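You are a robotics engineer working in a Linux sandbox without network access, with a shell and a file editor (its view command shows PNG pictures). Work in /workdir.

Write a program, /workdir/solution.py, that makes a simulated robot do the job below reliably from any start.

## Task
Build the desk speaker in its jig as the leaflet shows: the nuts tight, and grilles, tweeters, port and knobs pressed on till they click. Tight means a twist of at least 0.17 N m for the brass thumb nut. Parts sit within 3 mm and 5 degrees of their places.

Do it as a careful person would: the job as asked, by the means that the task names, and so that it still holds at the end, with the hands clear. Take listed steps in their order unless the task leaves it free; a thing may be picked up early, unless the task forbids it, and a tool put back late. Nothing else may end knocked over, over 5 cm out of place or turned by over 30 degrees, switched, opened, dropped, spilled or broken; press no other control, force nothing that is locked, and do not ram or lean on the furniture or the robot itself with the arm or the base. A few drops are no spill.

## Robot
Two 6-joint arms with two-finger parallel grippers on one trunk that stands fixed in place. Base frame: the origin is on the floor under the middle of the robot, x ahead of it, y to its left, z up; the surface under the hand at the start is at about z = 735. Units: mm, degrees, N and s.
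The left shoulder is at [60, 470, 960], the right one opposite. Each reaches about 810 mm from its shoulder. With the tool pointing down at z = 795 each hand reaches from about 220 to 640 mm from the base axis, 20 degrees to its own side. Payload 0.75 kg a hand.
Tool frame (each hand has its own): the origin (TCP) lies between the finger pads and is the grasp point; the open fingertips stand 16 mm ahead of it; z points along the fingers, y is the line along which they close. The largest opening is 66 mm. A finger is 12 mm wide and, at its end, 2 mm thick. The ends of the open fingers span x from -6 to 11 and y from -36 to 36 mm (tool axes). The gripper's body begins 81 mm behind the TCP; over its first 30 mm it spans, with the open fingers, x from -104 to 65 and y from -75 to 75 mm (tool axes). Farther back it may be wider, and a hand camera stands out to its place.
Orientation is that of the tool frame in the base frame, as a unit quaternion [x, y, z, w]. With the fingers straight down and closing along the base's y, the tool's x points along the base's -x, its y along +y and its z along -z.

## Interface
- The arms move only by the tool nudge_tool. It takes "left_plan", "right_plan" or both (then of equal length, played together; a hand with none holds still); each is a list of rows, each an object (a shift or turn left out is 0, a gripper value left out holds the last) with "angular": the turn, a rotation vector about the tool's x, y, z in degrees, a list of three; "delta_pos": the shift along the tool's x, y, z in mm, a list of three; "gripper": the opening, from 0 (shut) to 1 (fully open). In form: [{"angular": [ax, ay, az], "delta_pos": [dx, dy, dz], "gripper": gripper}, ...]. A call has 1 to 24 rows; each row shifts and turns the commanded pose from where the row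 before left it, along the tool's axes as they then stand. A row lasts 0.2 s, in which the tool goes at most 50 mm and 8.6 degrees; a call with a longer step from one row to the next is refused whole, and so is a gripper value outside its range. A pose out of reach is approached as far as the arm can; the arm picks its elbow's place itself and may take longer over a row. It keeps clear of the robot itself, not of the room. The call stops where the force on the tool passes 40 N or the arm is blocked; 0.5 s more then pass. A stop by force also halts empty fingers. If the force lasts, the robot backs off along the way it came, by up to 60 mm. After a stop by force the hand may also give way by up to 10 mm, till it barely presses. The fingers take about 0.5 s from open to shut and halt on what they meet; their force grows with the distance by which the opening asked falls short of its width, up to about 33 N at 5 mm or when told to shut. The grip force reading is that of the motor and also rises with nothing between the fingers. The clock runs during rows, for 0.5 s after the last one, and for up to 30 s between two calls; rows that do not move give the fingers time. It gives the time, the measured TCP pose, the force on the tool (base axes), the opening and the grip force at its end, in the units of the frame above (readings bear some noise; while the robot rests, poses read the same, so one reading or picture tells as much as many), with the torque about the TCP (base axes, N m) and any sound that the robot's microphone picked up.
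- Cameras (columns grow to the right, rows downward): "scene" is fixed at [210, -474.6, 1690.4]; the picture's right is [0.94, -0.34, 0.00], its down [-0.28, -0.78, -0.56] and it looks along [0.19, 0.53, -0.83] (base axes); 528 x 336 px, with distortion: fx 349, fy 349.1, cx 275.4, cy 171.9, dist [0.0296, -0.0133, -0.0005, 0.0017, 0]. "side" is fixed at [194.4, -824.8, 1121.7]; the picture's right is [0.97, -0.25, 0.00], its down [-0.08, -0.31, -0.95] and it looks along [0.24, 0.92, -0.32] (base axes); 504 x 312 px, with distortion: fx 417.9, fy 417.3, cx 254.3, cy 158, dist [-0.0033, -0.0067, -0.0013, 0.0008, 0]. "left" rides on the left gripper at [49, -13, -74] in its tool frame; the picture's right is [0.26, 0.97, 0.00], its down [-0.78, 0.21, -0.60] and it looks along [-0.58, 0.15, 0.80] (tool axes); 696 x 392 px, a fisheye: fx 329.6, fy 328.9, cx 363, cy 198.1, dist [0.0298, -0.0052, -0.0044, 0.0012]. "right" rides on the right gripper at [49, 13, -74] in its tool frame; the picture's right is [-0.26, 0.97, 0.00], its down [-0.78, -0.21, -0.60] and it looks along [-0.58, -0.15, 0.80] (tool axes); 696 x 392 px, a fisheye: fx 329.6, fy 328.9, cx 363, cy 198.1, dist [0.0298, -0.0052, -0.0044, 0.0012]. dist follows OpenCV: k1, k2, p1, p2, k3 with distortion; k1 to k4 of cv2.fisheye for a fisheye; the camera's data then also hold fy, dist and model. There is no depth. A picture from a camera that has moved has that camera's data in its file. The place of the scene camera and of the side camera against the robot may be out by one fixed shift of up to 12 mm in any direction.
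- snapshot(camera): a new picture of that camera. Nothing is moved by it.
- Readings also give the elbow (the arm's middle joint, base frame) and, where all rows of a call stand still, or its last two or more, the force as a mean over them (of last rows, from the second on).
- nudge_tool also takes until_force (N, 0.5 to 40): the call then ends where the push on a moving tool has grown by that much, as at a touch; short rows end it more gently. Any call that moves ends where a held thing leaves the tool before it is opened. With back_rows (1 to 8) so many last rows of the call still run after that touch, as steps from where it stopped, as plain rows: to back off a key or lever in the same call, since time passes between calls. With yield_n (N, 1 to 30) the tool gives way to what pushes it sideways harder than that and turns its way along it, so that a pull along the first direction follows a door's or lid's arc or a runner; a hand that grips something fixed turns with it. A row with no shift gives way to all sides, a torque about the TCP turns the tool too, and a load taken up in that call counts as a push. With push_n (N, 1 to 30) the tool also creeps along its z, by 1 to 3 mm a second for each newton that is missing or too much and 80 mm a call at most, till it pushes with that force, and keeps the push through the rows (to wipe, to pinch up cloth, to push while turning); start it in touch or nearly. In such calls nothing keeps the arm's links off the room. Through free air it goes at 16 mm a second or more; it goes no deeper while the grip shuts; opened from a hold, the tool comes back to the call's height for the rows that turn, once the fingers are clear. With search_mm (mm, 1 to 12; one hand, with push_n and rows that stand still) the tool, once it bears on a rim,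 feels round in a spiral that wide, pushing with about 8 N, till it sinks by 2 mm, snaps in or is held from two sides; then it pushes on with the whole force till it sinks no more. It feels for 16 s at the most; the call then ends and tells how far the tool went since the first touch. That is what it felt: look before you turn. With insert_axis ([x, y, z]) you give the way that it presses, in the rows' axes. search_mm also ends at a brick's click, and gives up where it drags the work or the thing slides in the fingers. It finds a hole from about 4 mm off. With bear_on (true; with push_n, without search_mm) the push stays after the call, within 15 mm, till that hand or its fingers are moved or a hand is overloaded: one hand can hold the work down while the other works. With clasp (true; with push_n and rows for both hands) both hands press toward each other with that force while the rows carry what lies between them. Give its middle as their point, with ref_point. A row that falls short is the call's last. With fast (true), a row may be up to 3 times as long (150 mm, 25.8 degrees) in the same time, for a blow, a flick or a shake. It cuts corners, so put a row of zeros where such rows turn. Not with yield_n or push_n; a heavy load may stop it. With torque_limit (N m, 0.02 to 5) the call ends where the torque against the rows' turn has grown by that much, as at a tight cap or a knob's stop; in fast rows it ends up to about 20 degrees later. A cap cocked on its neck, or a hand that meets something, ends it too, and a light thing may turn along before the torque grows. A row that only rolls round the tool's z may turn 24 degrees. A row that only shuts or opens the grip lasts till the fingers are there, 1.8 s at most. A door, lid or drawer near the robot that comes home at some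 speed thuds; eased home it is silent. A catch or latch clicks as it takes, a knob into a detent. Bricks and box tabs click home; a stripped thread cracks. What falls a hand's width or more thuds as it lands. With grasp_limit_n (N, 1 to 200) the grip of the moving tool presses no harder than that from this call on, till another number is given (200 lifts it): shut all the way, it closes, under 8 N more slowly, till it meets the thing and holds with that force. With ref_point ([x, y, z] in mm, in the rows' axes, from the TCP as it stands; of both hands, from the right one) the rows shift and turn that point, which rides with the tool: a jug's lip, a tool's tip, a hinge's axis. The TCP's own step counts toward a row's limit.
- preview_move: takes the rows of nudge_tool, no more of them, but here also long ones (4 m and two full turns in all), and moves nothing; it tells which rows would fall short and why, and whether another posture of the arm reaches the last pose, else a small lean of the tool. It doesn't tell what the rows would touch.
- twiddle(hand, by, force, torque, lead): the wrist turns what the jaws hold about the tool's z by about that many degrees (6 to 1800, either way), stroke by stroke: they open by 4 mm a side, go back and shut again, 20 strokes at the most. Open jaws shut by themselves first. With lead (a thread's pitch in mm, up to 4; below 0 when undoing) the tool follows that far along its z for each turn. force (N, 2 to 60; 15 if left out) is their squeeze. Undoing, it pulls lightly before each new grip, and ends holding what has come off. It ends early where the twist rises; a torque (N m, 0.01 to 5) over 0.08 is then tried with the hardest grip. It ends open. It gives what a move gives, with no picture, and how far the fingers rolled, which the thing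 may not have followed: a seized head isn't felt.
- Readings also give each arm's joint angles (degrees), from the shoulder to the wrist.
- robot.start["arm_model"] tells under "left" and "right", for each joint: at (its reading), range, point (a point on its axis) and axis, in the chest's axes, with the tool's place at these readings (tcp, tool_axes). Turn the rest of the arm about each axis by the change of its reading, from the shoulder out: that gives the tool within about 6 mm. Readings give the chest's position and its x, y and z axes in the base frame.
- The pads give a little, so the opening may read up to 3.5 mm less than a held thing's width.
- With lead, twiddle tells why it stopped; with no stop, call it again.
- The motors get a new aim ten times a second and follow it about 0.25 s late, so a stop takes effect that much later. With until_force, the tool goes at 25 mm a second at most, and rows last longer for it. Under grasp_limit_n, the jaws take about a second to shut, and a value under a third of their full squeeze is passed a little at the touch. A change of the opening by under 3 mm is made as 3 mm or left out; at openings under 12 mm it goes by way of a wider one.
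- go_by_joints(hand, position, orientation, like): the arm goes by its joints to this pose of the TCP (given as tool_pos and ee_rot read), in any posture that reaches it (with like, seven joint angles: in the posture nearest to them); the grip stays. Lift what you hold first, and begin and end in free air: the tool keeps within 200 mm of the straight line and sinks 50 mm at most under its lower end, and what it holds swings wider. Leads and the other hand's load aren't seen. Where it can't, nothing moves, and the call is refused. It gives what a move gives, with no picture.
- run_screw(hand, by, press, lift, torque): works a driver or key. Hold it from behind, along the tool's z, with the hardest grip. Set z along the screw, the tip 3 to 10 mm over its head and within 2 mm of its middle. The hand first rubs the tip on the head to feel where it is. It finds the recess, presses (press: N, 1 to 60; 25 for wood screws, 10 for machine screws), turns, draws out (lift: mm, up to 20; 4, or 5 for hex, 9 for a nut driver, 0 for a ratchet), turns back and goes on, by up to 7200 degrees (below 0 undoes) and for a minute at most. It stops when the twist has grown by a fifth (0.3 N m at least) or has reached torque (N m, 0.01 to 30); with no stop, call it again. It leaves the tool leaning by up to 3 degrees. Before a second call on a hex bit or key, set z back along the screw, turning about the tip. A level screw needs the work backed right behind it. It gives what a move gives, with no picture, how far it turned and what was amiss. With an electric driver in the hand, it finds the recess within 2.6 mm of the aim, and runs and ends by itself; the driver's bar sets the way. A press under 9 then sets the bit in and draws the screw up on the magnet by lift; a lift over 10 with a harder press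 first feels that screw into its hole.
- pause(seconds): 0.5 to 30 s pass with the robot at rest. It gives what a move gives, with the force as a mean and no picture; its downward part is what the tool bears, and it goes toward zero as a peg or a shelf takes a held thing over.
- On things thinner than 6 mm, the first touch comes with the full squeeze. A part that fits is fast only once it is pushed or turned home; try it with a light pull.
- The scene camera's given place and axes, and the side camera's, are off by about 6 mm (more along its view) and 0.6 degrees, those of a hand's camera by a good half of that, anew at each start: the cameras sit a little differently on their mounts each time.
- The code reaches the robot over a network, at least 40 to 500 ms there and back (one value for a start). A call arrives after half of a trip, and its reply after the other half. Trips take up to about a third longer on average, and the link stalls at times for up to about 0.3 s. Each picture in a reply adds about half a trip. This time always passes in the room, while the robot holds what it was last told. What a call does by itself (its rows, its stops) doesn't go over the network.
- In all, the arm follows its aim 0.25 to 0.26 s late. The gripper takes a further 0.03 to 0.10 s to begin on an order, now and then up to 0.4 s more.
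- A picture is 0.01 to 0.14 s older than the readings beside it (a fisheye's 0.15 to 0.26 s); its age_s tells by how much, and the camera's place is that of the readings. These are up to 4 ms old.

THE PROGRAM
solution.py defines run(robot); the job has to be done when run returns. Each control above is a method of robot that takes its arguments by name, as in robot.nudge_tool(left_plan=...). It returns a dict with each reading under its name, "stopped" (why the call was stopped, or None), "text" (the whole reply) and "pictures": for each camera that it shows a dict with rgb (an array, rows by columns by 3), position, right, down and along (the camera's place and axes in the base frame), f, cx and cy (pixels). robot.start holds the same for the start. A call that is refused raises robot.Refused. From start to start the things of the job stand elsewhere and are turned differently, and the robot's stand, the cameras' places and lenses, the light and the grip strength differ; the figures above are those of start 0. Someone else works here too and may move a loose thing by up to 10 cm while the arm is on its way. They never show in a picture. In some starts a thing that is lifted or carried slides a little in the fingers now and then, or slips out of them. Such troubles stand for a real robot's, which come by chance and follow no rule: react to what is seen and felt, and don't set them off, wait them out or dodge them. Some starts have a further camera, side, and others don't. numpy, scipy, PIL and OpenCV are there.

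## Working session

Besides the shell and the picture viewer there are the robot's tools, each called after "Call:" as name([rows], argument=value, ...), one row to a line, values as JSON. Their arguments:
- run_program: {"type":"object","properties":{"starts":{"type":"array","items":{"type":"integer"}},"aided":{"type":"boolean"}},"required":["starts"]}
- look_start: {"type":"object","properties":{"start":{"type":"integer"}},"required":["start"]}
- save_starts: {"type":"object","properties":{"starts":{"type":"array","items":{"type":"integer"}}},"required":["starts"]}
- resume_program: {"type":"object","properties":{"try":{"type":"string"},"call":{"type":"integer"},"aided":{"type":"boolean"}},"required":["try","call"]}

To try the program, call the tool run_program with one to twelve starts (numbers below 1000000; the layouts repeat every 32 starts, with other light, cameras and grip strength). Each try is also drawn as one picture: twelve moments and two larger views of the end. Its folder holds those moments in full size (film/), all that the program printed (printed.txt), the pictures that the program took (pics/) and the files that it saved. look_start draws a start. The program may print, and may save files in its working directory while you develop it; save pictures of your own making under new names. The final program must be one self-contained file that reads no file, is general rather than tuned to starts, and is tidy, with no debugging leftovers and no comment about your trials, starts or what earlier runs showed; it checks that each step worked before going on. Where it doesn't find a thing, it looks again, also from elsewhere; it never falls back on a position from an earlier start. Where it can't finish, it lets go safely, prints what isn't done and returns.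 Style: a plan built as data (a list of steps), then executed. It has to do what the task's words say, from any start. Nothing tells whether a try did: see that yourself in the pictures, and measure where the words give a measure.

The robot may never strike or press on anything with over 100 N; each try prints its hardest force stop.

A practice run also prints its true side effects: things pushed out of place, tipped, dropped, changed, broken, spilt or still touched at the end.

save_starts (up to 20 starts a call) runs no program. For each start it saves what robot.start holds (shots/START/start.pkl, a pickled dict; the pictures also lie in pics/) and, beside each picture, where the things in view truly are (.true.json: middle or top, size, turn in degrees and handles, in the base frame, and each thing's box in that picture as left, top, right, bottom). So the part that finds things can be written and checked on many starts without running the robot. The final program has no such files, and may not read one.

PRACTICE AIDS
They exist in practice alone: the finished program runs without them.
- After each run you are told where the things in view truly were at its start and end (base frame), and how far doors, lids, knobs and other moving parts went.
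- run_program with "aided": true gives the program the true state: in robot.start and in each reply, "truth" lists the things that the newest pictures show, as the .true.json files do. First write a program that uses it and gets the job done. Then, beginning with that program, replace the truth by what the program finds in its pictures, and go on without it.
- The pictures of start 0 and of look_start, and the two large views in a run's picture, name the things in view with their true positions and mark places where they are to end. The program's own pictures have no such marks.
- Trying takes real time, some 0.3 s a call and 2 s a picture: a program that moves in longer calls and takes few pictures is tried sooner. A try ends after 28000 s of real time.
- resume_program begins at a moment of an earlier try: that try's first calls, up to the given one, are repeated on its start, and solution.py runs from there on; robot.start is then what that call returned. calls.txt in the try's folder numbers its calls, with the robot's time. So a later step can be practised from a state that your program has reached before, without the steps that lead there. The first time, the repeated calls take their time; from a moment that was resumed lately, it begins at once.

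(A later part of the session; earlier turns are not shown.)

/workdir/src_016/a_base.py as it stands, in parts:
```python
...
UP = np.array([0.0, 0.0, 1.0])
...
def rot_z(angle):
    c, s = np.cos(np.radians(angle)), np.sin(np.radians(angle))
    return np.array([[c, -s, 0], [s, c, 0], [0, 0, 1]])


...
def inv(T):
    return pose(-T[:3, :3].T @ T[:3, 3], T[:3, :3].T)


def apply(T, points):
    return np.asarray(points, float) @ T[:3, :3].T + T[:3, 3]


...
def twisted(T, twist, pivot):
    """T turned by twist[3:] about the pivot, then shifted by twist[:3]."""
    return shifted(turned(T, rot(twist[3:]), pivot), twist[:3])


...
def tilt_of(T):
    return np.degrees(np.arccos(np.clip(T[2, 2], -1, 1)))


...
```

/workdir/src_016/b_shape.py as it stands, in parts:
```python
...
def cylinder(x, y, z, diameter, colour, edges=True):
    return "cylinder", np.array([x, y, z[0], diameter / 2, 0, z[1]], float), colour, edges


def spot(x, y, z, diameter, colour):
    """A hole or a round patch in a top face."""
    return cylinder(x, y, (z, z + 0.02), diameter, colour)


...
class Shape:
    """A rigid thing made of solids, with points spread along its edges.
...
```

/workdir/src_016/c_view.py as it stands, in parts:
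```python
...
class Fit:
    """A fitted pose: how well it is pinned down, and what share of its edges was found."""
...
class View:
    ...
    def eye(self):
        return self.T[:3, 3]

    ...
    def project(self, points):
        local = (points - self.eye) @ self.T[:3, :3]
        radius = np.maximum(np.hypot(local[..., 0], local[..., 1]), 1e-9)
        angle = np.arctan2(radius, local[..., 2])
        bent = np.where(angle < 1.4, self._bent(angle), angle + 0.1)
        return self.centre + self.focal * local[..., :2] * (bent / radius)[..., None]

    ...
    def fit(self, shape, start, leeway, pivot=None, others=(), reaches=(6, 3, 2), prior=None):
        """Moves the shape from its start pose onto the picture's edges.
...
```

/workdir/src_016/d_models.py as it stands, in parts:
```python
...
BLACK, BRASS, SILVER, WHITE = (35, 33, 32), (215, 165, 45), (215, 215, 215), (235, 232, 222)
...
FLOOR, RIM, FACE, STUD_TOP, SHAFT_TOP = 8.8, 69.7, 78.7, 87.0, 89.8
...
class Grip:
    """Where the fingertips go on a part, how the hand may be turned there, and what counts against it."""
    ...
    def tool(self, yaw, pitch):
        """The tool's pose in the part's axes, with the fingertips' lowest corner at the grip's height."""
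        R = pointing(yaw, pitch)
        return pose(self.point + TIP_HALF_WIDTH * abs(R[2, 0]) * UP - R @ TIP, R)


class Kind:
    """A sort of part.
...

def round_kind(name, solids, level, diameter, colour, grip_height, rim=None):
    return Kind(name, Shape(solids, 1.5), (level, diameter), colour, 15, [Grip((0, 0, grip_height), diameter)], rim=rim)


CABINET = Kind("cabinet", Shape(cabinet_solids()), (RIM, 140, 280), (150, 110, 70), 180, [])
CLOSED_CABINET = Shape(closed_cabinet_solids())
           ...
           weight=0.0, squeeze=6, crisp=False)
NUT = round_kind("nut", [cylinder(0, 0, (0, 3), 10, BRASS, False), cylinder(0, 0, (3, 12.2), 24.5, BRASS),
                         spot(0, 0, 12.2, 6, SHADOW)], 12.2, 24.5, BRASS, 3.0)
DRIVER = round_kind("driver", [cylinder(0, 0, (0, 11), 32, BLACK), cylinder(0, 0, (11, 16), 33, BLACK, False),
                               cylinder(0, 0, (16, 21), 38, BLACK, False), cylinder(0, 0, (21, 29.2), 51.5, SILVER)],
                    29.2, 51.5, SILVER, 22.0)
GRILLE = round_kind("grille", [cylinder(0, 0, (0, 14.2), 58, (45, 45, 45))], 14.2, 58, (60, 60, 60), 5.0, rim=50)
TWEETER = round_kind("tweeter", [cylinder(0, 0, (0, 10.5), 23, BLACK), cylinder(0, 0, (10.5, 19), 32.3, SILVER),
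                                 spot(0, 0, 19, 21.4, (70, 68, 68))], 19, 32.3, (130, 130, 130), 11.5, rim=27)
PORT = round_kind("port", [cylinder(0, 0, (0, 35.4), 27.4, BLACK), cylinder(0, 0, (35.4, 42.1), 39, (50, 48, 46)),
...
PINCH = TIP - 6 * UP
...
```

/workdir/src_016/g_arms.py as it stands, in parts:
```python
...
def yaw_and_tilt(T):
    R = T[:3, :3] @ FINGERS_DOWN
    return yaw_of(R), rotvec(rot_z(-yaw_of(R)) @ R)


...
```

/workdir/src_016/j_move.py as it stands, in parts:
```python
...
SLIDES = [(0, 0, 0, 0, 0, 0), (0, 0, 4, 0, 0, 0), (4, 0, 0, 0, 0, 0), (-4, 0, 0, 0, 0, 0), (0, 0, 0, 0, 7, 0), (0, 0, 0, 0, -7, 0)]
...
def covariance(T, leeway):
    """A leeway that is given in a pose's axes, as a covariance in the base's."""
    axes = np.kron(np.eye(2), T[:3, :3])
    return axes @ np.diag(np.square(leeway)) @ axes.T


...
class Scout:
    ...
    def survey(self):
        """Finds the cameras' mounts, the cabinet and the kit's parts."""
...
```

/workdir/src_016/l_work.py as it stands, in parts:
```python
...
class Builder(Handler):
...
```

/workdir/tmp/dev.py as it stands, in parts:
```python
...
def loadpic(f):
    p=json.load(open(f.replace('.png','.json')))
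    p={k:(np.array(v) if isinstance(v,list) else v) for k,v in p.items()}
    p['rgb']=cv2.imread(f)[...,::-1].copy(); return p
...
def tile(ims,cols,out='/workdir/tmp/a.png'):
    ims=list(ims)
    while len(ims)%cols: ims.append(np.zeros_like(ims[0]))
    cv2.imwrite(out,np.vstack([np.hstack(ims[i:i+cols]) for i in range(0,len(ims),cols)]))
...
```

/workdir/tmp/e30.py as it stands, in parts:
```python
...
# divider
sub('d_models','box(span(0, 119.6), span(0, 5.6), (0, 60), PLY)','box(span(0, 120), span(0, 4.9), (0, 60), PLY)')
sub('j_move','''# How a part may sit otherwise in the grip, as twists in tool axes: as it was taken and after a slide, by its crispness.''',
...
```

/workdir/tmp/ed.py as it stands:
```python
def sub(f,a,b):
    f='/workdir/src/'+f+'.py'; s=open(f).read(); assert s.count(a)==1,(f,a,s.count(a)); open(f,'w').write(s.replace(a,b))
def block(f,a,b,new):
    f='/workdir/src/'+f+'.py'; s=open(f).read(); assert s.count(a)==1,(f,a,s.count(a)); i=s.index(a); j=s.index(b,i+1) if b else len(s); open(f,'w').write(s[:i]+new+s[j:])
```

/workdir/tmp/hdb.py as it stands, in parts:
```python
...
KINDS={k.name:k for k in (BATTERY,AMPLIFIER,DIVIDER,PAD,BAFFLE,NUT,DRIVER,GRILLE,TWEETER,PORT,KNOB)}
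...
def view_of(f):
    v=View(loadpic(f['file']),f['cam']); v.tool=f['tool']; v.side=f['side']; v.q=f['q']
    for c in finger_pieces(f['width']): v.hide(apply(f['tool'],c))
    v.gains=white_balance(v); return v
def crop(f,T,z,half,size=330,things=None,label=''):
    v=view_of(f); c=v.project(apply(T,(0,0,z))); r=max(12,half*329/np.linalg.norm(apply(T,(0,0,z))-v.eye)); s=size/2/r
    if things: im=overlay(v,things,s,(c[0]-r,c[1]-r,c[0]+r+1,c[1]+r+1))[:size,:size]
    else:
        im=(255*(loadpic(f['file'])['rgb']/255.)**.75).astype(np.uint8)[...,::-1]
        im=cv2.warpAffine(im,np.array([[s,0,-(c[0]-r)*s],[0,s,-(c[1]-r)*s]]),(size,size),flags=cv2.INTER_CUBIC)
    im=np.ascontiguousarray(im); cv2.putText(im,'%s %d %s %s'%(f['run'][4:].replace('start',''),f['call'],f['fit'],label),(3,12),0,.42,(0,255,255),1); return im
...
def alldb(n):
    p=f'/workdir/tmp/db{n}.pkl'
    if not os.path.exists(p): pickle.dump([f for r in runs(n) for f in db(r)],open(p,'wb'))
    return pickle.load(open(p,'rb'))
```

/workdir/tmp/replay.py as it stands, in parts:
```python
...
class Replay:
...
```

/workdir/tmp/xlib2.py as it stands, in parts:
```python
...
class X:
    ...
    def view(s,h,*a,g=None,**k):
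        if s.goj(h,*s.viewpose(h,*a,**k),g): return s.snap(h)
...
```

```bash
cd /workdir/tmp; cat lay.py r2.py replay.py t27.py ct.py tt.py; ls; ls /workdir /workdir/tries 2>/dev/null | head -80
```

```text
"""true layouts, completed by the surveys"""
from hdb import *
from truths import things
import ast
TK={'control amplifier':(AMPLIFIER,90),'battery pack':(BATTERY,90),'ply divider':(DIVIDER,0),'damping pad':(PAD,90),'front baffle':(BAFFLE,90),'brass thumb nut':(NUT,0),'full range driver':(DRIVER,0),'driver grille':(GRILLE,0),'small tweeter':(TWEETER,0)}
def layout(s):
    W=[[TK[t['name']][0],upright(*t['centre'][:2],t['foot_top_z'][0],t['yaw']+TK[t['name']][1])] for t in things(s) if t['name'] in TK]
    B=[T for k,T in W if k is BAFFLE][0]; C=upright(B[0,3]+70,B[1,3]-328,CABINET_FOOT)
    for r in sorted(glob.glob(f'/workdir/runs/*_start{s}/trace.txt'))[::-1]:
        L=open(r).read().split('\n'); P={}
        for a,b in zip(L,L[1:]):
            if ' kind ' in a and ' places ' in b: P.setdefault(a.split(' kind ')[1],[p for _,p in ast.literal_eval(b.split(' places ')[1])])
        if 'knob' in P: break
    else: return W,C,None
    pairs=[(T[:2,3],min(P[k.name],key=lambda p:np.linalg.norm(T[:2,3]-p))) for k,T in W if k.round and P.get(k.name)]
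    off=np.median([a-b for a,b in pairs],0)
    for k in (NUT,DRIVER,GRILLE,TWEETER,PORT,KNOB):
        for p in P.get(k.name,[])[:KIT[k][0]]:
            T=upright(*(p+off),TABLE)
            if all(distance(T,U)>20 for j,U in W if j is k) and sum(j is k for j,U in W)<KIT[k][0]: W.append([k,T])
    return W,C,r
if __name__=='__main__':
    LAY={}
    for s in range(32):
        W,C,r=layout(s); LAY[s]=([(k.name,T) for k,T in W],C)
        B=[T for k,T in W if k is BAFFLE][0]
        far=[(k.name,*(T-C)[:2,3].astype(int).tolist(),*([int(wrap(yaw_of(T),180))] if not k.round else [])) for k,T in W if k not in(DIVIDER,PAD,BAFFLE) and (T-C)[0,3]>20 and abs((T-C)[1,3])<260]
        under=[(k.name,*(T-B)[:2,3].astype(int).tolist(),int(wrap(yaw_of(T),180))) for k,T in W if k is not BAFFLE and covers(BAFFLE.shape,B,T[:3,3],30)]
        print(s,C[:2,3].astype(int),len(W),r and r.split('/')[3][:3],far,'UNDER' if under else '',under or '')
    pickle.dump(LAY,open('lay.pkl','wb'))
exec(open('/workdir/tmp/dev.py').read())
def bench_at(x,y,steps):
    cal=Calibration(); cal.x[24:]=x,y,0; b=Bench(cal)
    for i in steps:
        p=Part(PLAN[i].kind,b.cabinet@PLAN[i].seat); b.parts.append(p); b.mark_fitted(p,PLAN[i].seat)
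    return b
CABS=[(430,80),(480,-70),(480,-20),(480,30),(480,80),(480,130),(530,30),(530,80),(530,130)]
if __name__=='__main__':
  for i in map(int,sys.argv[1].split(',')):
    st=PLAN[i]
    for x,y in CABS:
        b=bench_at(x,y,range(i)); part=Part(st.kind,upright(300,300,TABLE)); P=Planner(b,part)
        holds=[Hold(s,g,t) for s in SIDES for g in st.kind.grips for t in g.turns]; tb=P.giving(holds,st)
        out=[]
        for s in SIDES:
            hs=sorted((h for h in tb if h.side==s),key=lambda h:tb[h][0])
            if hs:
                h=hs[0]; T=b.cabinet@st.release@tb[h][1]@h.G
                out.append('%s %.1f p%d g%s yaw%.0f str%.0f st%d d%s'%(s[0],tb[h][0],h.pitch,h.grip.point.astype(int).tolist(),yaw_and_tilt(T)[0],stretch(s,T),h.stroke,np.round(P.relief.depths(apply(T,P.points[s,RELEASE_SLACK]))).astype(int).tolist()))
        print(i,st.kind.name,(x,y),' | '.join(out))
"""replays a run's logged replies to the present code (as long as it makes the same kind of calls)"""
from dev import *
import os
class Replay:
    class Refused(Exception): pass
    def __init__(self,run):
        self.L=[l for l in pickle.load(open(f'/workdir/runs/{run}/log.pkl','rb')) if 'fit' not in l]
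        self.files=sorted((f for f in glob.glob(f'/workdir/runs/{run}/pics/*.png') if not os.path.basename(f).startswith('000')),key=lambda f:int(os.path.basename(f).split('_')[0]))
        self.start=dict(self.L[0]['start']); self.start['pictures']={s:dict(self.start['pictures'][s],rgb=loadpic(f'/workdir/runs/{run}/pics/000_{s}.png')['rgb']) for s in SIDES}
        self.i=0; self.k=0
    def __getattr__(self,name):
        def call(**kw):
            self.i+=1; l=self.L[self.i]; assert l['name']==name,(self.i,l['name'],name)
            if 'refused' in l: raise self.Refused(l['refused'])
            r=dict(l['reply'])
            if name=='snapshot':
                c=kw['camera']; r['pictures']={c:dict(r['pictures'][c],rgb=loadpic(self.files[self.k])['rgb'])}; self.k+=1
            return r
        return call
from replay import *
import dev
for run in sys.argv[1:]:
    out=[]
    def tr(*a): out.append(a)
    dev.trace=tr
    t=time.time(); R=Replay(run); b=Builder(R); b.survey()
    truth=[x for l in R.L[:R.i+1] for x in (l.get('reply') or l.get('start') or {}).get('truth',[]) if 'amplifier' in x['name']]
    print(run,'%.0fs'%(time.time()-t),truth[-1]['centre'] if truth else None,[a[1] for a in out if a[0]=='lacking'])
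    for a,b_ in zip(out,out[1:]):
        if a[0]=='kind' and a[1] in('amplifier','battery','pad','divider rack','baffle'): print('   ',a[1],b_[1][:4])
"""ct.py run_start [from [to]] : compact trace"""
import sys,re
r=sys.argv[1]; a=int(sys.argv[2]) if len(sys.argv)>2 else 0; b=int(sys.argv[3]) if len(sys.argv)>3 else 10**9
out=[];cur=''
def nums(s): return [float(x) for x in re.findall(r'-?\d+\.?\d*',s)]
def f(v): return ' '.join(('%.1f'%x).replace('-0.0','0').replace('0.0','0') if abs(x)<.05 else ('%.1f'%x if abs(x)<100 else '%.0f'%x) for x in v)
for l in open(f'/workdir/runs/{r}/trace.txt'):
    m=re.match(r'(\d+) (\d+)s (.*)',l)
    if not m: continue
    c,t,s=int(m[1]),m[2],m[3]
    if not a<=c<=b: continue
    w=s.split()[0]; n=nums(s)
    if w in('places','kind','calibrate','calibration','mount','cabinet','host','down','lean') or 'go_by_j' in s and w=='SAID': continue
    if w=='feed': cur+=' f%.0f/%.0f'%(n[0],n[3]); continue
    if w=='scrub': cur+=' s%.0f'%n[3]; continue
    if w=='held':
        big=max(map(abs,n[2:8]))>2 or (n[8]>n[0]+.12)
        if big: cur+=' held(%.2f %s)'%((n[8],f(n[9:])) if n[8]>n[0]+.12 else (n[0],f(n[2:8])))
        continue
    if w=='line': cur+=' L'; continue
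    if w=='shut': cur+=' shut%.1f'%n[0]; continue
    if w=='sight': cur+=' sight(q%.2f %s)'%(n[2],f(n[3:6]+n[8:])); continue
    if w=='dipped': cur+=' dip(%s)'%f(n[:3]); continue
    if w=='press': cur+=' p%.0f/%.1f'%(n[0],n[3]); continue
    if w=='stroke': cur+=' st(%.1f %.2f)'%(n[0],n[1]); continue
    if w=='tighten': cur+=' t%.0f/%.2f'%(n[0],n[1]); continue
    if w=='seated': cur+=' seat(q%.2f %s)'%(n[2],f(n[3:])); continue
    if w=='CHECK': continue
    s=re.sub(r'(-?\d+\.\d)\d',r'\1',s)
    if w=='LEG': out.append(cur); cur='%d %ss %s'%(c,t,s[4:150])
    else: cur+=' |%d %s|'%(c,s[:150])
out.append(cur); print('\n'.join(x for x in out if x))
"""tt.py run from to name... : truth of the things that move, per call, with the arm's force"""
import pickle,sys,numpy as np
r,a,b=sys.argv[1],int(sys.argv[2]),int(sys.argv[3]); names=sys.argv[4:]
L=pickle.load(open(f'/workdir/runs/{r}/log.pkl','rb')); n=0; last=set()
for e in L:
    if 'name' not in e: continue
    n+=1
    if 'reply' not in e or n>b: continue
    R=e['reply']; now={(t['name'].split()[-1],*map(int,t['centre']),int(t['yaw']),t['tilt']) for t in R.get('truth',[]) if not names or any(x in t['name'] for x in names)}
    if n>=a:
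        s=[s for s in('left','right') if s+'_plan' in e['kw']]
        arm=' '.join('%s p%s F%s w%.1f'%(x[0],np.round(R[x+'_tool_pos']).astype(int).tolist(),np.round(R[x+'_force']).astype(int).tolist(),R[x+'_width']) for x in s).replace(', ',' ')
        if now-last or '-a' in names: print(n,arm or e['name'],' '.join(str(x).replace("'",'').replace(', ',' ') for x in sorted(now-last)))
    last=now or last
a.png
b.png
build.py
cs.sh
ct.py
d1.py
d2.py
d3.py
d4.py
db016.pkl
det0.pkl
det2.pkl
dev.py
devtail.py
dims.py
div.pkl
e15.py
e15b.py
e15c.py
e15d.py
e30.py
e31.py
ed.py
f1.py
f2.py
fing.py
fits.pkl
fitsdb.py
fr.py
fr2.py
fs1.py
geo.py
hdb.py
j1.py
j2.py
j3.py
j4.py
j5.py
ke.py
kin.py
l2.py
lay.pkl
lay.py
lg.py
m0.png
m1.png
med_left.png
med_right.png
mock.py
mont.py
n1.pkl
n1.py
n2.py
n3.py
n4.py
n5.py
o1.txt
o2.txt
obl.py
obl_driver.pkl
obl_grille.pkl
obl_knob.pkl
obl_nut.pkl
obl_port.pkl
obl_tweeter.pkl
ov.py
p1.py
pad.pkl
pad1.py
pad2.py
pad3.py
plot.py
pm.py
pm2.py
pm3.py
pnp0.py
q1.py
q2.py
q3.py
q4.py
q5.py
q6.py
q7.py
r1.py
r2.py
r3.py
r4.py
r5.py
r6.py
r7.py
rect039.png
rect044.png
replay.py
s0_left.png
s0_right.png
s0_scene.png
s0_side.png
sv.pkl
t1.py
t15.py
t16.py
t17.py
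t18.py
t19.py
t2.py
t20.py
t21.py
t22.py
t23.py
t24.py
t25.py
t26.py
t27.py
t28.py
t29.py
t3.py
t30.py
t31.py
t4.py
tr.sh
truths.py
tt.py
v1.py
v2.py
x10.py
x11.py
x12.py
x9.py
xbuild.py
xlib.py
xlib2.py
zoom.py
/workdir:
pics
runs
shots
solution.py
src
src_008
src_013
src_014
src_015
src_016
start0
tmp
```

```bash
cd /workdir/tmp; cat > t32.py <<'EOF'
"""held fit of round parts, variants"""
from hdb import *
D=alldb('016')
hosts={(g['run'],g['call']):g for g in D if g['fit']=='host'}
def gauge(f):
    h=hosts.get((f['run'],f['call']))
    b=[t for t in f['truth'] if 'baffle' in t['name'] and t['centre'][2]==809 and t['tilt']==0]
    if h and b: return np.array(b[0]['centre'])-apply(h['poses'][0],(0,0,RIM+4.5))
HOLE=tuple(.6*np.array(BRASS))
V={'nut':{'old':NUT.shape,
  'plain':Shape([cylinder(0,0,(0,3),10,BRASS,False),cylinder(0,0,(3,12.2),24.5,BRASS),spot(0,0,12.2,6,HOLE)],1.5,True),
  'plainshadow':Shape(NUT.shape.solids,1.5,True)},
 'driver':{'old':DRIVER.shape,
  'spot':Shape([cylinder(0,0,(0,11),32,BLACK),cylinder(0,0,(11,16),33,BLACK,False),cylinder(0,0,(16,21.6),38,BLACK,False),cylinder(0,0,(21.6,29.1),51.6,SILVER),spot(0,0,29.6,45.2,BLACK)],1.5,True),
  'spotnp':Shape([cylinder(0,0,(0,11),32,BLACK),cylinder(0,0,(11,16),33,BLACK,False),cylinder(0,0,(16,21.6),38,BLACK,False),cylinder(0,0,(21.6,29.1),51.6,SILVER),spot(0,0,29.6,45.2,BLACK)],1.5,False),
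  'torus':Shape([cylinder(0,0,(0,11),32,BLACK),cylinder(0,0,(11,16),33,BLACK,False),cylinder(0,0,(16,21.6),38,BLACK,False),cylinder(0,0,(21.6,29.1),51.6,SILVER),cylinder(0,0,(29.1,30.2),45,BLACK)],1.5,True)},
 'grille':{'old':GRILLE.shape},'tweeter':{'old':TWEETER.shape,'plain':Shape(TWEETER.shape.solids,1.5,True)}}
def held(view,shape,T,tight,loose,slides):
    pads=apply(view.tool,PINCH); axes=np.kron(np.eye(2),view.tool[:3,:3])
    tight,loose=covariance(view.tool,tight),covariance(view.tool,loose)
    best=max(Fit(T,share=.3),view.fit(shape,T,tight,pads,(),(8,5,3,2)),key=lambda f:f.share)
    slid=max((view.fit(shape,twisted(T,axes@t,pads),loose,pads,(),(12,8,5,3,2),T) for t in slides),key=lambda f:f.share)
    return best,slid
if __name__=='__main__':
  for name in sys.argv[1:]:
    kind=KINDS[name]
    F=[f for f in D if f['fit']=='held' and f.get('name')==name and f['first'] and f['true'] and gauge(f) is not None]
    views=[view_of(f) for f in F]
    for vn,shape in V[name].items():
        rows=[]
        for f,v in zip(F,views):
            true=np.array(f['true']['centre'])-gauge(f); mid=f['true']['size'][2]/2*UP; Rl=rot_z(yaw_and_tilt(f['tool'])[0])
            b,s=held(v,shape,f['prior'],[1.2,.5,1.2,.4,.5,.4],[4,.8,5,.5,.8,.5],SLIDES[:4]); e=s if s.share>b.share+.12 else b
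            rows.append(np.r_[Rl.T@(true-apply(f['prior'],mid)),Rl.T@(true-apply(e.T,mid)),b.share,s.share,tilt_of(e.T),int(f['run'][9:]),f['call'],f['leg'][4]])
        rows=np.array(rows); print(name,vn,len(rows),'prior',rows[:,:3].mean(0),rows[:,:3].std(0),'| est',rows[:,3:6].mean(0),rows[:,3:6].std(0),'share %.2f %.2f slid %d'%(rows[:,6].mean(),rows[:,7].mean(),(rows[:,7]>rows[:,6]+.12).sum()))
        for r in rows:
            if np.abs(r[3:6]-np.median(rows[:,3:6],0)).max()>2.2 or r[7]>r[6]+.12: print('     ',r.round(2))
EOF
time python3 t32.py nut driver
```

```text
nut old 40 prior [-0.21 -0.37  0.14] [1.35 0.85 1.22] | est [-0.02 -0.38 -0.1 ] [0.95 0.87 0.7 ] share 0.76 0.76 slid 0
      [  1.76  -1.74   0.15   2.41  -1.73  -0.91   0.98   0.98   1.07   6.   535.     8.  ]
nut plain 40 prior [-0.21 -0.37  0.14] [1.35 0.85 1.22] | est [-0.   -0.38 -0.12] [0.95 0.88 0.7 ] share 0.90 0.91 slid 0
      [  1.76  -1.74   0.15   2.29  -1.75  -0.72   1.     1.     1.     6.   535.     8.  ]
nut plainshadow 40 prior [-0.21 -0.37  0.14] [1.35 0.85 1.22] | est [-0.01 -0.39 -0.12] [0.95 0.88 0.69] share 0.89 0.90 slid 0
      [  1.76  -1.74   0.15   2.29  -1.75  -0.72   1.     1.     1.     6.   535.     8.  ]
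driver old 17 prior [-1.26  0.09  0.47] [1.72 0.59 2.21] | est [-2.13  0.2   1.54] [2.2  0.62 3.43] share 0.42 0.47 slid 3
      [ -3.46  -1.     3.79  -6.34  -0.61   5.69   0.44   0.45   0.2    8.   648.     0.  ]
      [ -3.14  -0.23   3.87  -2.74  -0.14   4.15   0.57   0.56  13.93   8.   759.     0.  ]
      [ -3.13   0.43  -0.21  -1.83   0.19   6.09   0.3    0.42   1.19  11.   621.    16.  ]
      [  0.04   0.3   -0.42  -4.01   0.3    4.87   0.38   0.5    0.29  20.   546.     0.  ]
      [ -1.21   0.47  -6.67  -1.21   0.47  -6.67   0.3    0.36   0.2   20.   570.    16.  ]
      [ -1.2    0.34   0.08  -7.36   1.9    8.05   0.3    0.44   0.73  29.   671.     8.  ]
      [ -3.82  -0.71   2.62  -4.23  -0.15   4.2    0.42   0.45   0.11  31.   678.     0.  ]
driver spot 17 prior [-1.26  0.09  0.47] [1.72 0.59 2.21] | est [-0.87  0.06  0.27] [0.75 0.56 0.75] share 0.57 0.62 slid 3
      [ -3.43   0.18  -0.33  -1.45   0.33   0.23   0.39   0.53   0.61   6.   926.    16.  ]
      [ -1.21   0.47  -6.67  -1.12   0.56  -0.19   0.3    0.58   0.84  20.   570.    16.  ]
      [ -3.82  -0.71   2.62  -0.72  -0.89   0.11   0.39   0.7    0.35  31.   678.     0.  ]
driver spotnp 17 prior [-1.26  0.09  0.47] [1.72 0.59 2.21] | est [-1.83  0.14  0.25] [2.04 0.52 2.11] share 0.40 0.41 slid 0
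      [ -3.43   0.18  -0.33  -5.93   0.98   1.71   0.37   0.36   0.61   6.   926.    16.  ]
      [ -3.46  -1.     3.79  -4.97  -0.11   3.69   0.46   0.46   0.5    8.   648.     0.  ]
      [ -3.13   0.43  -0.21  -5.9    0.79   0.81   0.33   0.35   0.79  11.   621.    16.  ]
      [ -1.21   0.47  -6.67  -1.21   0.47  -6.67   0.3    0.38   0.2   20.   570.    16.  ]
      [ -3.82  -0.71   2.62  -3.82  -0.71   2.62   0.3    0.36   0.12  31.   678.     0.  ]
driver torus 17 prior [-1.26  0.09  0.47] [1.72 0.59 2.21] | est [-1.04  0.09  0.45] [1.2  0.5  1.17] share 0.53 0.58 slid 3
      [ -3.43   0.18  -0.33  -1.59   0.29   0.51   0.38   0.5    0.47   6.   926.    16.  ]
      [ -3.46  -1.     3.79  -4.75  -0.19   3.64   0.53   0.61   0.39   8.   648.     0.  ]
      [ -3.14  -0.23   3.87  -2.41  -0.22   2.56   0.4    0.39  13.85   8.   759.     0.  ]
      [ -1.21   0.47  -6.67  -1.06   0.54  -0.24   0.3    0.53   0.8   20.   570.    16.  ]
      [ -3.82  -0.71   2.62  -0.75  -0.91   0.15   0.32   0.64   0.44  31.   678.     0.  ]
real	0m7.619s
user	0m7.618s
sys	0m0.112s
```

```bash
cd /workdir/tmp; cat > t33.py <<'EOF'
from t32 import *
name=sys.argv[1]; kind=KINDS[name]; shape=V[name][sys.argv[2]]
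F=[f for f in D if f['fit']=='held' and f.get('name')==name and f['first']][:8]
ims=[]
for f in F:
    v=view_of(f); b,s=held(v,shape,f['prior'],[1.2,.5,1.2,.4,.5,.4],[4,.8,5,.5,.8,.5],SLIDES[:4]); e=s if s.share>b.share+.05 else b
    ims.append(crop(f,e.T,kind.level*.7,kind.radius*1.5,330,[(shape,e.T)],'%.2f'%e.share))
G=[f for f in D if f['fit']=='sight' and f.get('name')==name][:4]
ims+=[crop(f,f['poses'][0],kind.level*.7,kind.radius*1.5,330) for f in G]
tile(ims,4)
EOF
python3 t33.py driver spot
```

```text
(no output)
```

View /workdir/tmp/a.png

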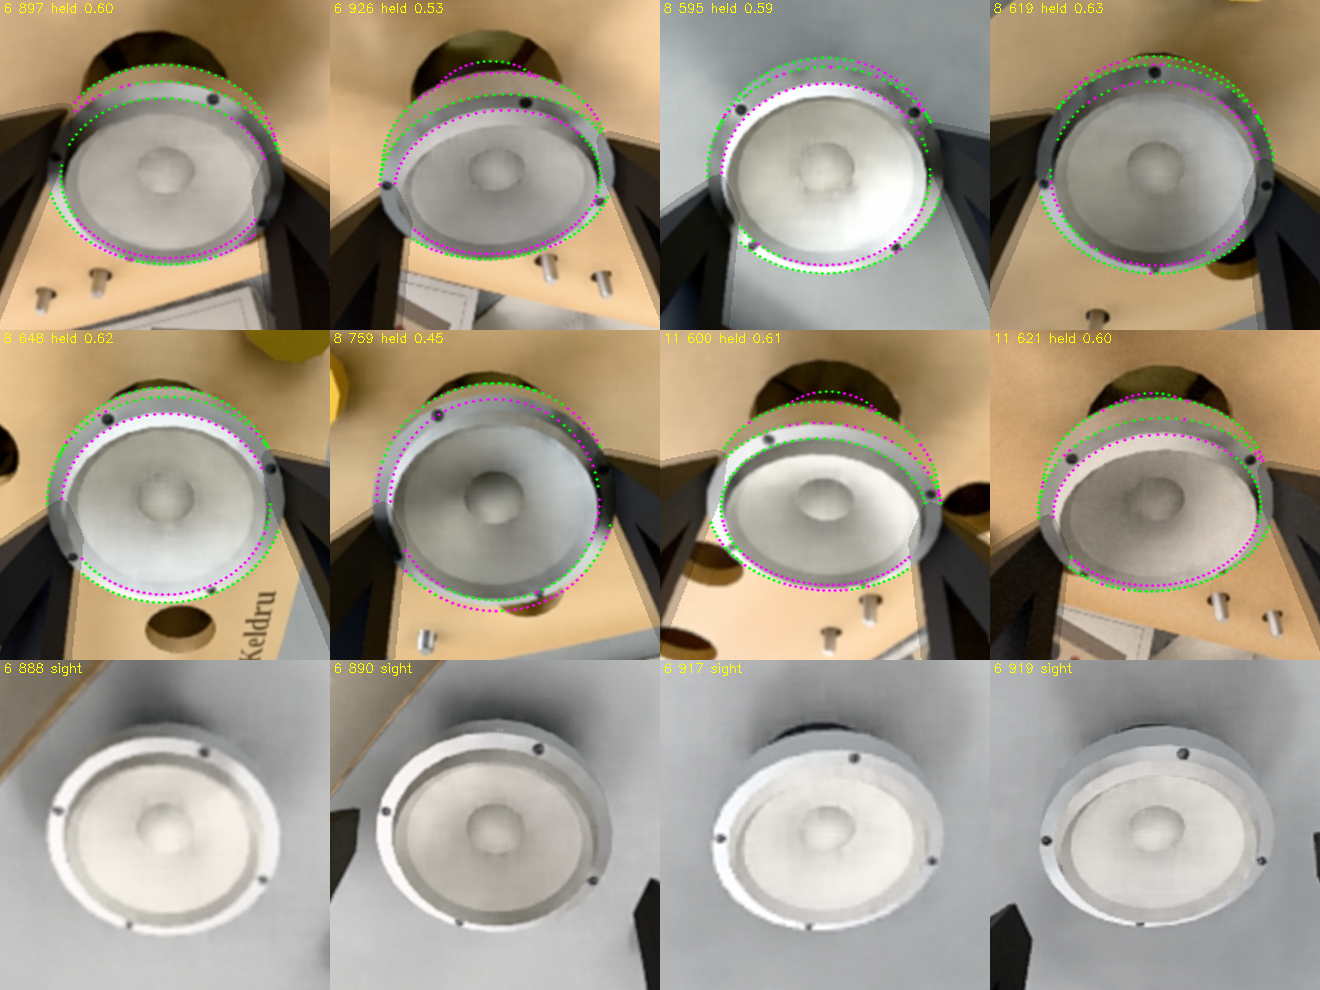

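```bash
cd /workdir/tmp; python3 - <<'EOF'
s=open('t32.py').read()
a=s.index(" 'driver':{"); b=s.index(" 'grille':")
s=s[:a]+""" 'driver':{
  'a':Shape(BASK+[spot(0,0,29.6,45.2,SILVER)],1.5,True),
  'b':Shape(BASK+[spot(0,0,29.6,45.2,SILVER),spot(0,0,32.1,42,SILVER)],1.5,True),
  'c':Shape(BASK+[spot(0,0,32.1,42,SILVER)],1.5,True),
  'd':Shape(BASK+[cylinder(0,0,(29.1,31.5),42.5,SILVER)],1.5,True),
  'e':Shape(BASK,1.5,True)},
"""+s[b:]
s=s.replace("V={","BASK=[cylinder(0,0,(0,11),32,BLACK),cylinder(0,0,(11,16),33,BLACK,False),cylinder(0,0,(16,21.6),38,BLACK,False),cylinder(0,0,(21.6,29.1),51.6,SILVER)]\nV={",1)
open('t32.py','w').write(s)
EOF
python3 t32.py driver tweeter grille
```

```text
driver a 17 prior [-1.26  0.09  0.47] [1.72 0.59 2.21] | est [-1.03  0.01  0.74] [0.91 0.63 1.23] share 0.61 0.66 slid 2
      [ -3.43   0.18  -0.33  -1.55   0.31   0.47   0.43   0.63   0.27   6.   926.    16.  ]
      [  0.98  -0.05   0.47  -1.04  -0.35   2.68   0.55   0.59   0.91   8.   619.     0.  ]
      [ -1.21   0.47  -6.67  -1.15   0.59  -0.08   0.3    0.7    1.57  20.   570.    16.  ]
      [  0.95   0.13   1.67  -0.55  -0.34   3.23   0.55   0.62   1.23  30.   695.     0.  ]
driver b 17 prior [-1.26  0.09  0.47] [1.72 0.59 2.21] | est [-0.76  0.07  0.1 ] [0.78 0.53 0.7 ] share 0.75 0.81 slid 2
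      [ -1.21   0.47  -6.67  -1.01   0.52  -0.32   0.3    0.84   0.88  20.   570.    16.  ]
      [ -3.82  -0.71   2.62  -0.62  -0.88  -0.06   0.46   0.88   0.3   31.   678.     0.  ]
driver c 17 prior [-1.26  0.09  0.47] [1.72 0.59 2.21] | est [-0.77  0.06  0.07] [0.78 0.54 0.68] share 0.77 0.83 slid 2
      [ -1.21   0.47  -6.67  -1.04   0.49  -0.33   0.3    0.85   0.9   20.   570.    16.  ]
      [ -3.82  -0.71   2.62  -0.62  -0.87  -0.07   0.51   0.9    0.19  31.   678.     0.  ]
driver d 17 prior [-1.26  0.09  0.47] [1.72 0.59 2.21] | est [-0.83  0.05  0.01] [0.79 0.54 0.75] share 0.53 0.62 slid 4
      [  0.98  -0.05   0.47  -0.61  -0.24  -0.38   0.34   0.8    1.32   8.   619.     0.  ]
      [ -1.21   0.47  -6.67  -1.05   0.54  -0.5    0.3    0.58   0.06  20.   570.    16.  ]
      [  0.95   0.13   1.67  -0.29  -0.12   0.34   0.43   0.81   0.78  30.   695.     0.  ]
      [ -3.82  -0.71   2.62  -0.63  -0.87  -0.13   0.46   0.78   0.11  31.   678.     0.  ]
driver e 17 prior [-1.26  0.09  0.47] [1.72 0.59 2.21] | est [-0.91  0.07  1.01] [0.96 0.61 2.11] share 0.71 0.77 slid 4
      [ -3.43   0.18  -0.33  -1.43   0.3    0.22   0.42   0.73   0.7    6.   926.    16.  ]
      [  0.98  -0.05   0.47  -1.07  -0.4    2.81   0.68   0.69   0.99   8.   619.     0.  ]
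      [ -3.14  -0.23   3.87  -3.55   0.6    7.81   0.54   0.75  13.89   8.   759.     0.  ]
      [  0.61  -0.86  -0.18   0.12  -0.77  -2.     0.55   0.55   0.65  13.   890.    32.  ]
      [ -1.21   0.47  -6.67  -1.11   0.55  -0.2    0.37   0.82   0.84  20.   570.    16.  ]
      [  0.95   0.13   1.67  -0.53  -0.32   3.24   0.67   0.7    1.39  30.   695.     0.  ]
      [ -3.82  -0.71   2.62  -0.61  -0.99   2.29   0.52   0.68   1.33  31.   678.     0.  ]
tweeter old 6 prior [ 0.01 -0.71  1.3 ] [2.09 1.07 2.03] | est [ 0.82 -0.58  0.44] [2.32 0.96 2.72] share 0.52 0.51 slid 0
      [ -0.83  -0.06   3.19  -0.56  -0.32   3.64   0.35   0.32   0.06   8.   999.   -20.  ]
      [  3.83  -3.01   4.7    5.28  -2.7    4.72   0.51   0.52   0.41  30.   897.    24.  ]
      [ -3.26  -0.45  -0.95  -2.35  -0.41  -1.39   0.5    0.52   0.31  31.   950.    40.  ]
tweeter plain 6 prior [ 0.01 -0.71  1.3 ] [2.09 1.07 2.03] | est [ 0.7  -0.65  0.74] [2.44 0.99 2.5 ] share 0.73 0.72 slid 0
      [ -0.83  -0.06   3.19  -0.55  -0.21   3.92   0.54   0.54   0.16   8.   999.   -20.  ]
      [  3.83  -3.01   4.7    5.55  -2.84   4.5    0.72   0.72   0.78  30.   897.    24.  ]
      [ -3.26  -0.45  -0.95  -2.45  -0.39  -1.36   0.66   0.67   0.5   31.   950.    40.  ]
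grille old 16 prior [0.55 0.03 0.32] [0.76 0.64 0.6 ] | est [ 0.61  0.04 -0.32] [0.41 0.68 0.36] share 0.82 0.82 slid 0
```

```bash
cd /workdir/tmp; cat > t33.py <<'EOF'
from t32 import *
name=sys.argv[1]; kind=KINDS[name]; shape=V[name][sys.argv[2]]
F=[f for f in D if f['fit']=='held' and f.get('name')==name and f['first']][:int(sys.argv[3])]
ims=[]
for f in F:
    v=view_of(f); b,s=held(v,shape,f['prior'],[1.2,.5,1.2,.4,.5,.4],[4,.8,5,.5,.8,.5],SLIDES[:4]); e=s if s.share>b.share+.05 else b
    ims.append(crop(f,e.T,kind.level*.7,kind.radius*1.9,270,[(shape,e.T)],'%.2f %s'%(e.share,f['leg'][4])))
tile(ims,5)
EOF
python3 t33.py tweeter plain 20
```

```text
(no output)
```

View /workdir/tmp/a.png

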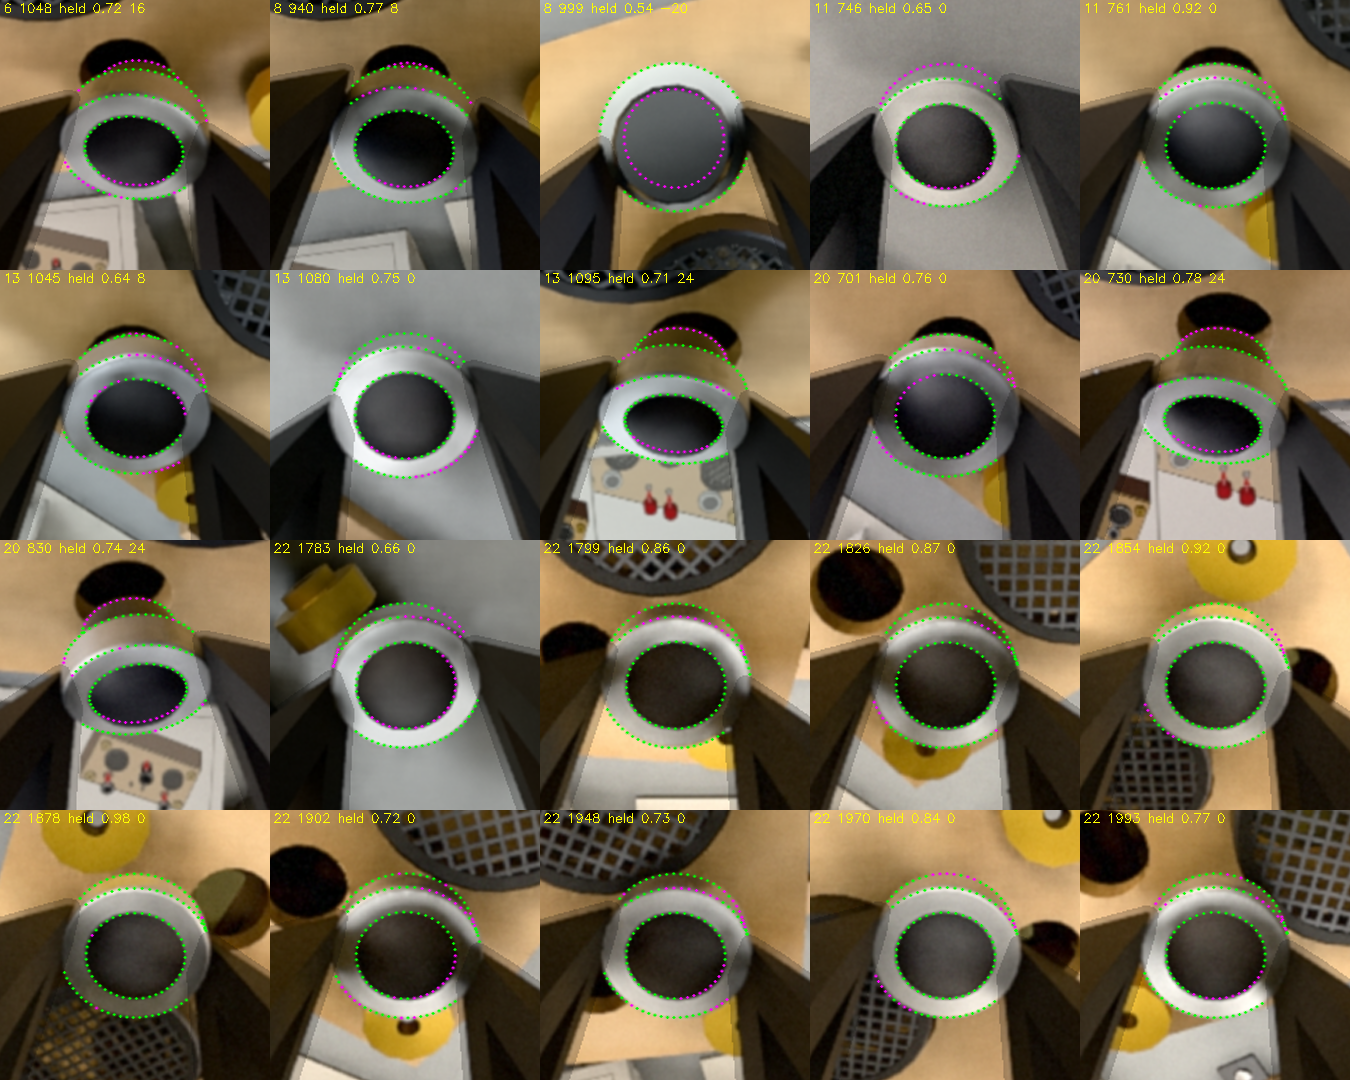

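```bash
cd /workdir/tmp; cat > t34.py <<'EOF'
from replay import *
import dev
for run in sys.argv[2:]:
    out=[]
    def tr(*a): out.append(a)
    dev.trace=tr
    t=time.time(); R=Replay(run); b=Builder(R); b.survey()
    print(run,'%.0fs'%(time.time()-t),[a[1] for a in out if a[0]=='lacking'])
    for a,b_ in zip(out,out[1:]):
        if a[0]=='kind' and a[1] in sys.argv[1].split(','): print('   ',a[1],' '.join('%s@%d,%d'%('/'.join('%.2f'%x for x in s[:2]),*p) for s,p in b_[1][:6]))
EOF
(python3 t34.py nut,driver,tweeter 016_start{6,8,11,13,14,15} > o1.txt 2>&1 &  python3 t34.py nut,driver,tweeter 016_start{20,22,28,29,30,31} > o2.txt 2>&1; wait); cat o1.txt o2.txt > old.txt
python3 - <<'EOF'
exec(open('ed.py').read())
block('d_models','def round_kind(','CABINET = Kind','''def round_kind(name, solids, level, diameter, colour, grip_height, rim=None, plain=False):
    return Kind(name, Shape(solids, 1.5, plain), (level, diameter), colour, 15, [Grip((0, 0, grip_height), diameter)], rim=rim)


''')
block('d_models','NUT = round_kind','GRILLE = round_kind','''NUT = round_kind("nut", [cylinder(0, 0, (0, 3), 10, BRASS, False), cylinder(0, 0, (3, 12.2), 24.5, BRASS),
                         spot(0, 0, 12.2, 6, (130, 100, 30))], 12.2, 24.5, BRASS, 3.0, plain=True)
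DRIVER = round_kind("driver", [cylinder(0, 0, (0, 11), 32, BLACK), cylinder(0, 0, (11, 16), 33, BLACK, False),
                               cylinder(0, 0, (16, 21.6), 38, BLACK, False), cylinder(0, 0, (21.6, 29.1), 51.6, SILVER),
                               spot(0, 0, 32.1, 42, SILVER)], 29.1, 51.6, SILVER, 22.0, plain=True)
''')
sub('d_models','''19, 32.3, (130, 130, 130), 11.5, rim=27)''','''19, 32.3, (130, 130, 130), 11.5, rim=27, plain=True)''')
EOF
(python3 t34.py nut,driver,tweeter 016_start{6,8,11,13,14,15} > o1.txt 2>&1 &  python3 t34.py nut,driver,tweeter 016_start{20,22,28,29,30,31} > o2.txt 2>&1; wait); cat o1.txt o2.txt > new.txt; paste -d'\n' old.txt new.txt
```

```text
Still running in the background as job /tmp/bash_jobs.1000/81b667d84ff6 (pid 10227).
```

```bash
cd /workdir/tmp; python3 - <<'EOF'
o=open('old.txt').read().split('\n'); n=open('new.txt').read().split('\n')
import re
for a,b in zip(o,n):
    if a.startswith('016'): print(a,'|',b)
    else:
        f=lambda s:' '.join(re.findall(r'(\d\.\d\d)(?:/\d\.\d\d)?@',s))
        print('  ',a.split()[:1],f(a),'|',f(b))
EOF
```

```text
016_start6 43s [[]] | 016_start6 57s [[]]
   ['tweeter'] 0.89 0.87 | 0.92 0.87 0.53
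   ['nut'] 0.92 0.89 0.86 0.88 | 0.96 0.93 0.88 0.91
   ['driver'] 1.00 0.90 | 0.90 0.88
016_start8 52s [[]] | 016_start8 47s [[]]
   ['tweeter'] 0.98 0.98 | 0.98 0.98 0.52
   ['nut'] 0.92 0.92 0.93 0.91 | 0.97 0.97 0.95 0.95
   ['driver'] 0.95 0.78 | 0.95 0.82
016_start11 50s [[]] | 016_start11 49s [[]]
   ['tweeter'] 0.88 0.86 | 0.88 0.86 0.54
   ['nut'] 0.93 0.93 0.91 0.90 | 0.97 0.95 0.93 0.94
   ['driver'] 0.96 0.98 | 0.92 0.93
016_start13 46s [[]] | 016_start13 57s [[]]
   ['tweeter'] 0.99 0.79 | 0.99 0.77 0.66
   ['nut'] 0.90 0.88 0.88 0.85 | 0.93 0.93 0.93 0.89
   ['driver'] 0.78 0.74 | 0.81 0.76
016_start14 43s [['battery']] | 016_start14 51s [['battery']]
   ['tweeter'] 0.99 0.87 | 0.99 0.88 0.51
   ['nut'] 0.91 0.90 0.89 0.89 | 0.95 0.95 0.93 0.91
   ['driver'] 0.98 0.98 | 0.94 0.94
016_start15 43s [[]] | 016_start15 51s [[]]
   ['tweeter'] 0.98 0.98 | 0.98 0.98
   ['nut'] 0.92 0.91 0.89 0.93 | 0.96 0.95 0.93 0.96
   ['driver'] 0.94 0.77 | 0.91 0.82
016_start20 43s [[]] | 016_start20 55s [[]]
   ['tweeter'] 0.98 0.92 0.47 | 0.98 0.92 0.50 0.46
   ['nut'] 0.93 0.92 0.90 0.90 | 0.94 0.96 0.96 0.94
   ['driver'] 0.90 0.87 | 0.92 0.88
016_start22 54s [[]] | 016_start22 47s [[]]
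   ['tweeter'] 0.85 0.82 | 0.84 0.82
   ['nut'] 0.91 0.91 0.89 0.63 | 0.96 0.96 0.92 0.63
   ['driver'] 0.90 0.89 | 0.88 0.86
016_start28 53s [[]] | 016_start28 51s [[]]
   ['tweeter'] 0.87 0.89 | 0.87 0.89 0.54
   ['nut'] 0.92 0.93 0.93 0.91 | 0.96 0.96 0.95 0.94
   ['driver'] 0.96 0.86 | 0.93 0.89
016_start29 46s [[]] | 016_start29 59s [[]]
   ['tweeter'] 0.98 0.82 | 0.98 0.84 0.49 0.45
   ['nut'] 0.93 0.91 0.91 0.90 | 0.97 0.95 0.95 0.94
   ['driver'] 1.00 0.79 | 0.95 0.85
016_start30 42s [[]] | 016_start30 52s [[]]
   ['tweeter'] 0.89 0.85 | 0.89 0.84 0.48
   ['nut'] 0.91 0.90 0.87 0.91 | 0.96 0.94 0.90 0.94
   ['driver'] 0.83 0.74 | 0.82 0.77
016_start31 43s [[]] | 016_start31 50s [[]]
   ['tweeter'] 0.98 0.97 | 0.98 0.97 0.56
   ['nut'] 0.92 0.92 0.88 0.71 | 0.96 0.94 0.93 0.67
   ['driver'] 0.99 0.99 | 0.92 0.88
   []  | 
```

```bash
cd /workdir/tmp; python3 - <<'EOF'
exec(open('ed.py').read())
sub('d_models','''11.5, rim=27, plain=True)''','''11.5, rim=27)''')
EOF
cat > t35.py <<'EOF'
from hdb import *
D=alldb('016')
# host fits whose camera is far out in x, sees the gap
H=[f for f in D if f['fit']=='host' and f['run'][9:] in('6','8','11','13','20','29','30','31')]
def rel(f): return apply(inv(f['poses'][0]),f['cam'][:3,3])
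H.sort(key=lambda f:-rel(f)[0]); 
for f in H[:14]: print(f['run'],f['call'],rel(f).round())
ims=[]
for f in [H[i] for i in map(int,sys.argv[1].split(','))]:
    v=view_of(f); C=f['poses'][0]; z=float(sys.argv[2]); s=1.6
    xs,ys=np.meshgrid(np.arange(220,-30,-1/s),np.arange(300,-300,-1/s),indexing='ij')
    px=v.project(apply(C,np.dstack([xs,ys,z+0*xs]))).astype(np.float32)
    im=cv2.remap(loadpic(f['file'])['rgb'][...,::-1].copy(),px,None,cv2.INTER_CUBIC)
    for x in (70,95,165): cv2.line(im,(0,int((220-x)*s)),(2000,int((220-x)*s)),(0,255,0),1)
    for y in (-200,-165,-115,0,115,165,200): cv2.line(im,(int((300-y)*s),0),(int((300-y)*s),2000),(0,255,0),1)
    ims.append(im)
tile(ims,1)
EOF
python3 t35.py 0,3,8 15
```

```text
016_start13 469 [ 66.  78. 171.]
016_start13 454 [ 66.  76. 174.]
016_start13 486 [ 66.  78. 169.]
016_start13 459 [ 66.  78. 173.]
016_start13 442 [ 66.  77. 195.]
016_start13 464 [ 66.  77. 172.]
016_start11 373 [ 65.  75. 177.]
016_start13 444 [ 65.  79. 180.]
016_start11 349 [ 64.  73. 178.]
016_start31 338 [ 64.  78. 178.]
016_start11 340 [ 64.  74. 181.]
016_start11 343 [ 64.  74. 181.]
016_start11 352 [ 64.  73. 178.]
016_start11 337 [ 64.  73. 181.]
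```

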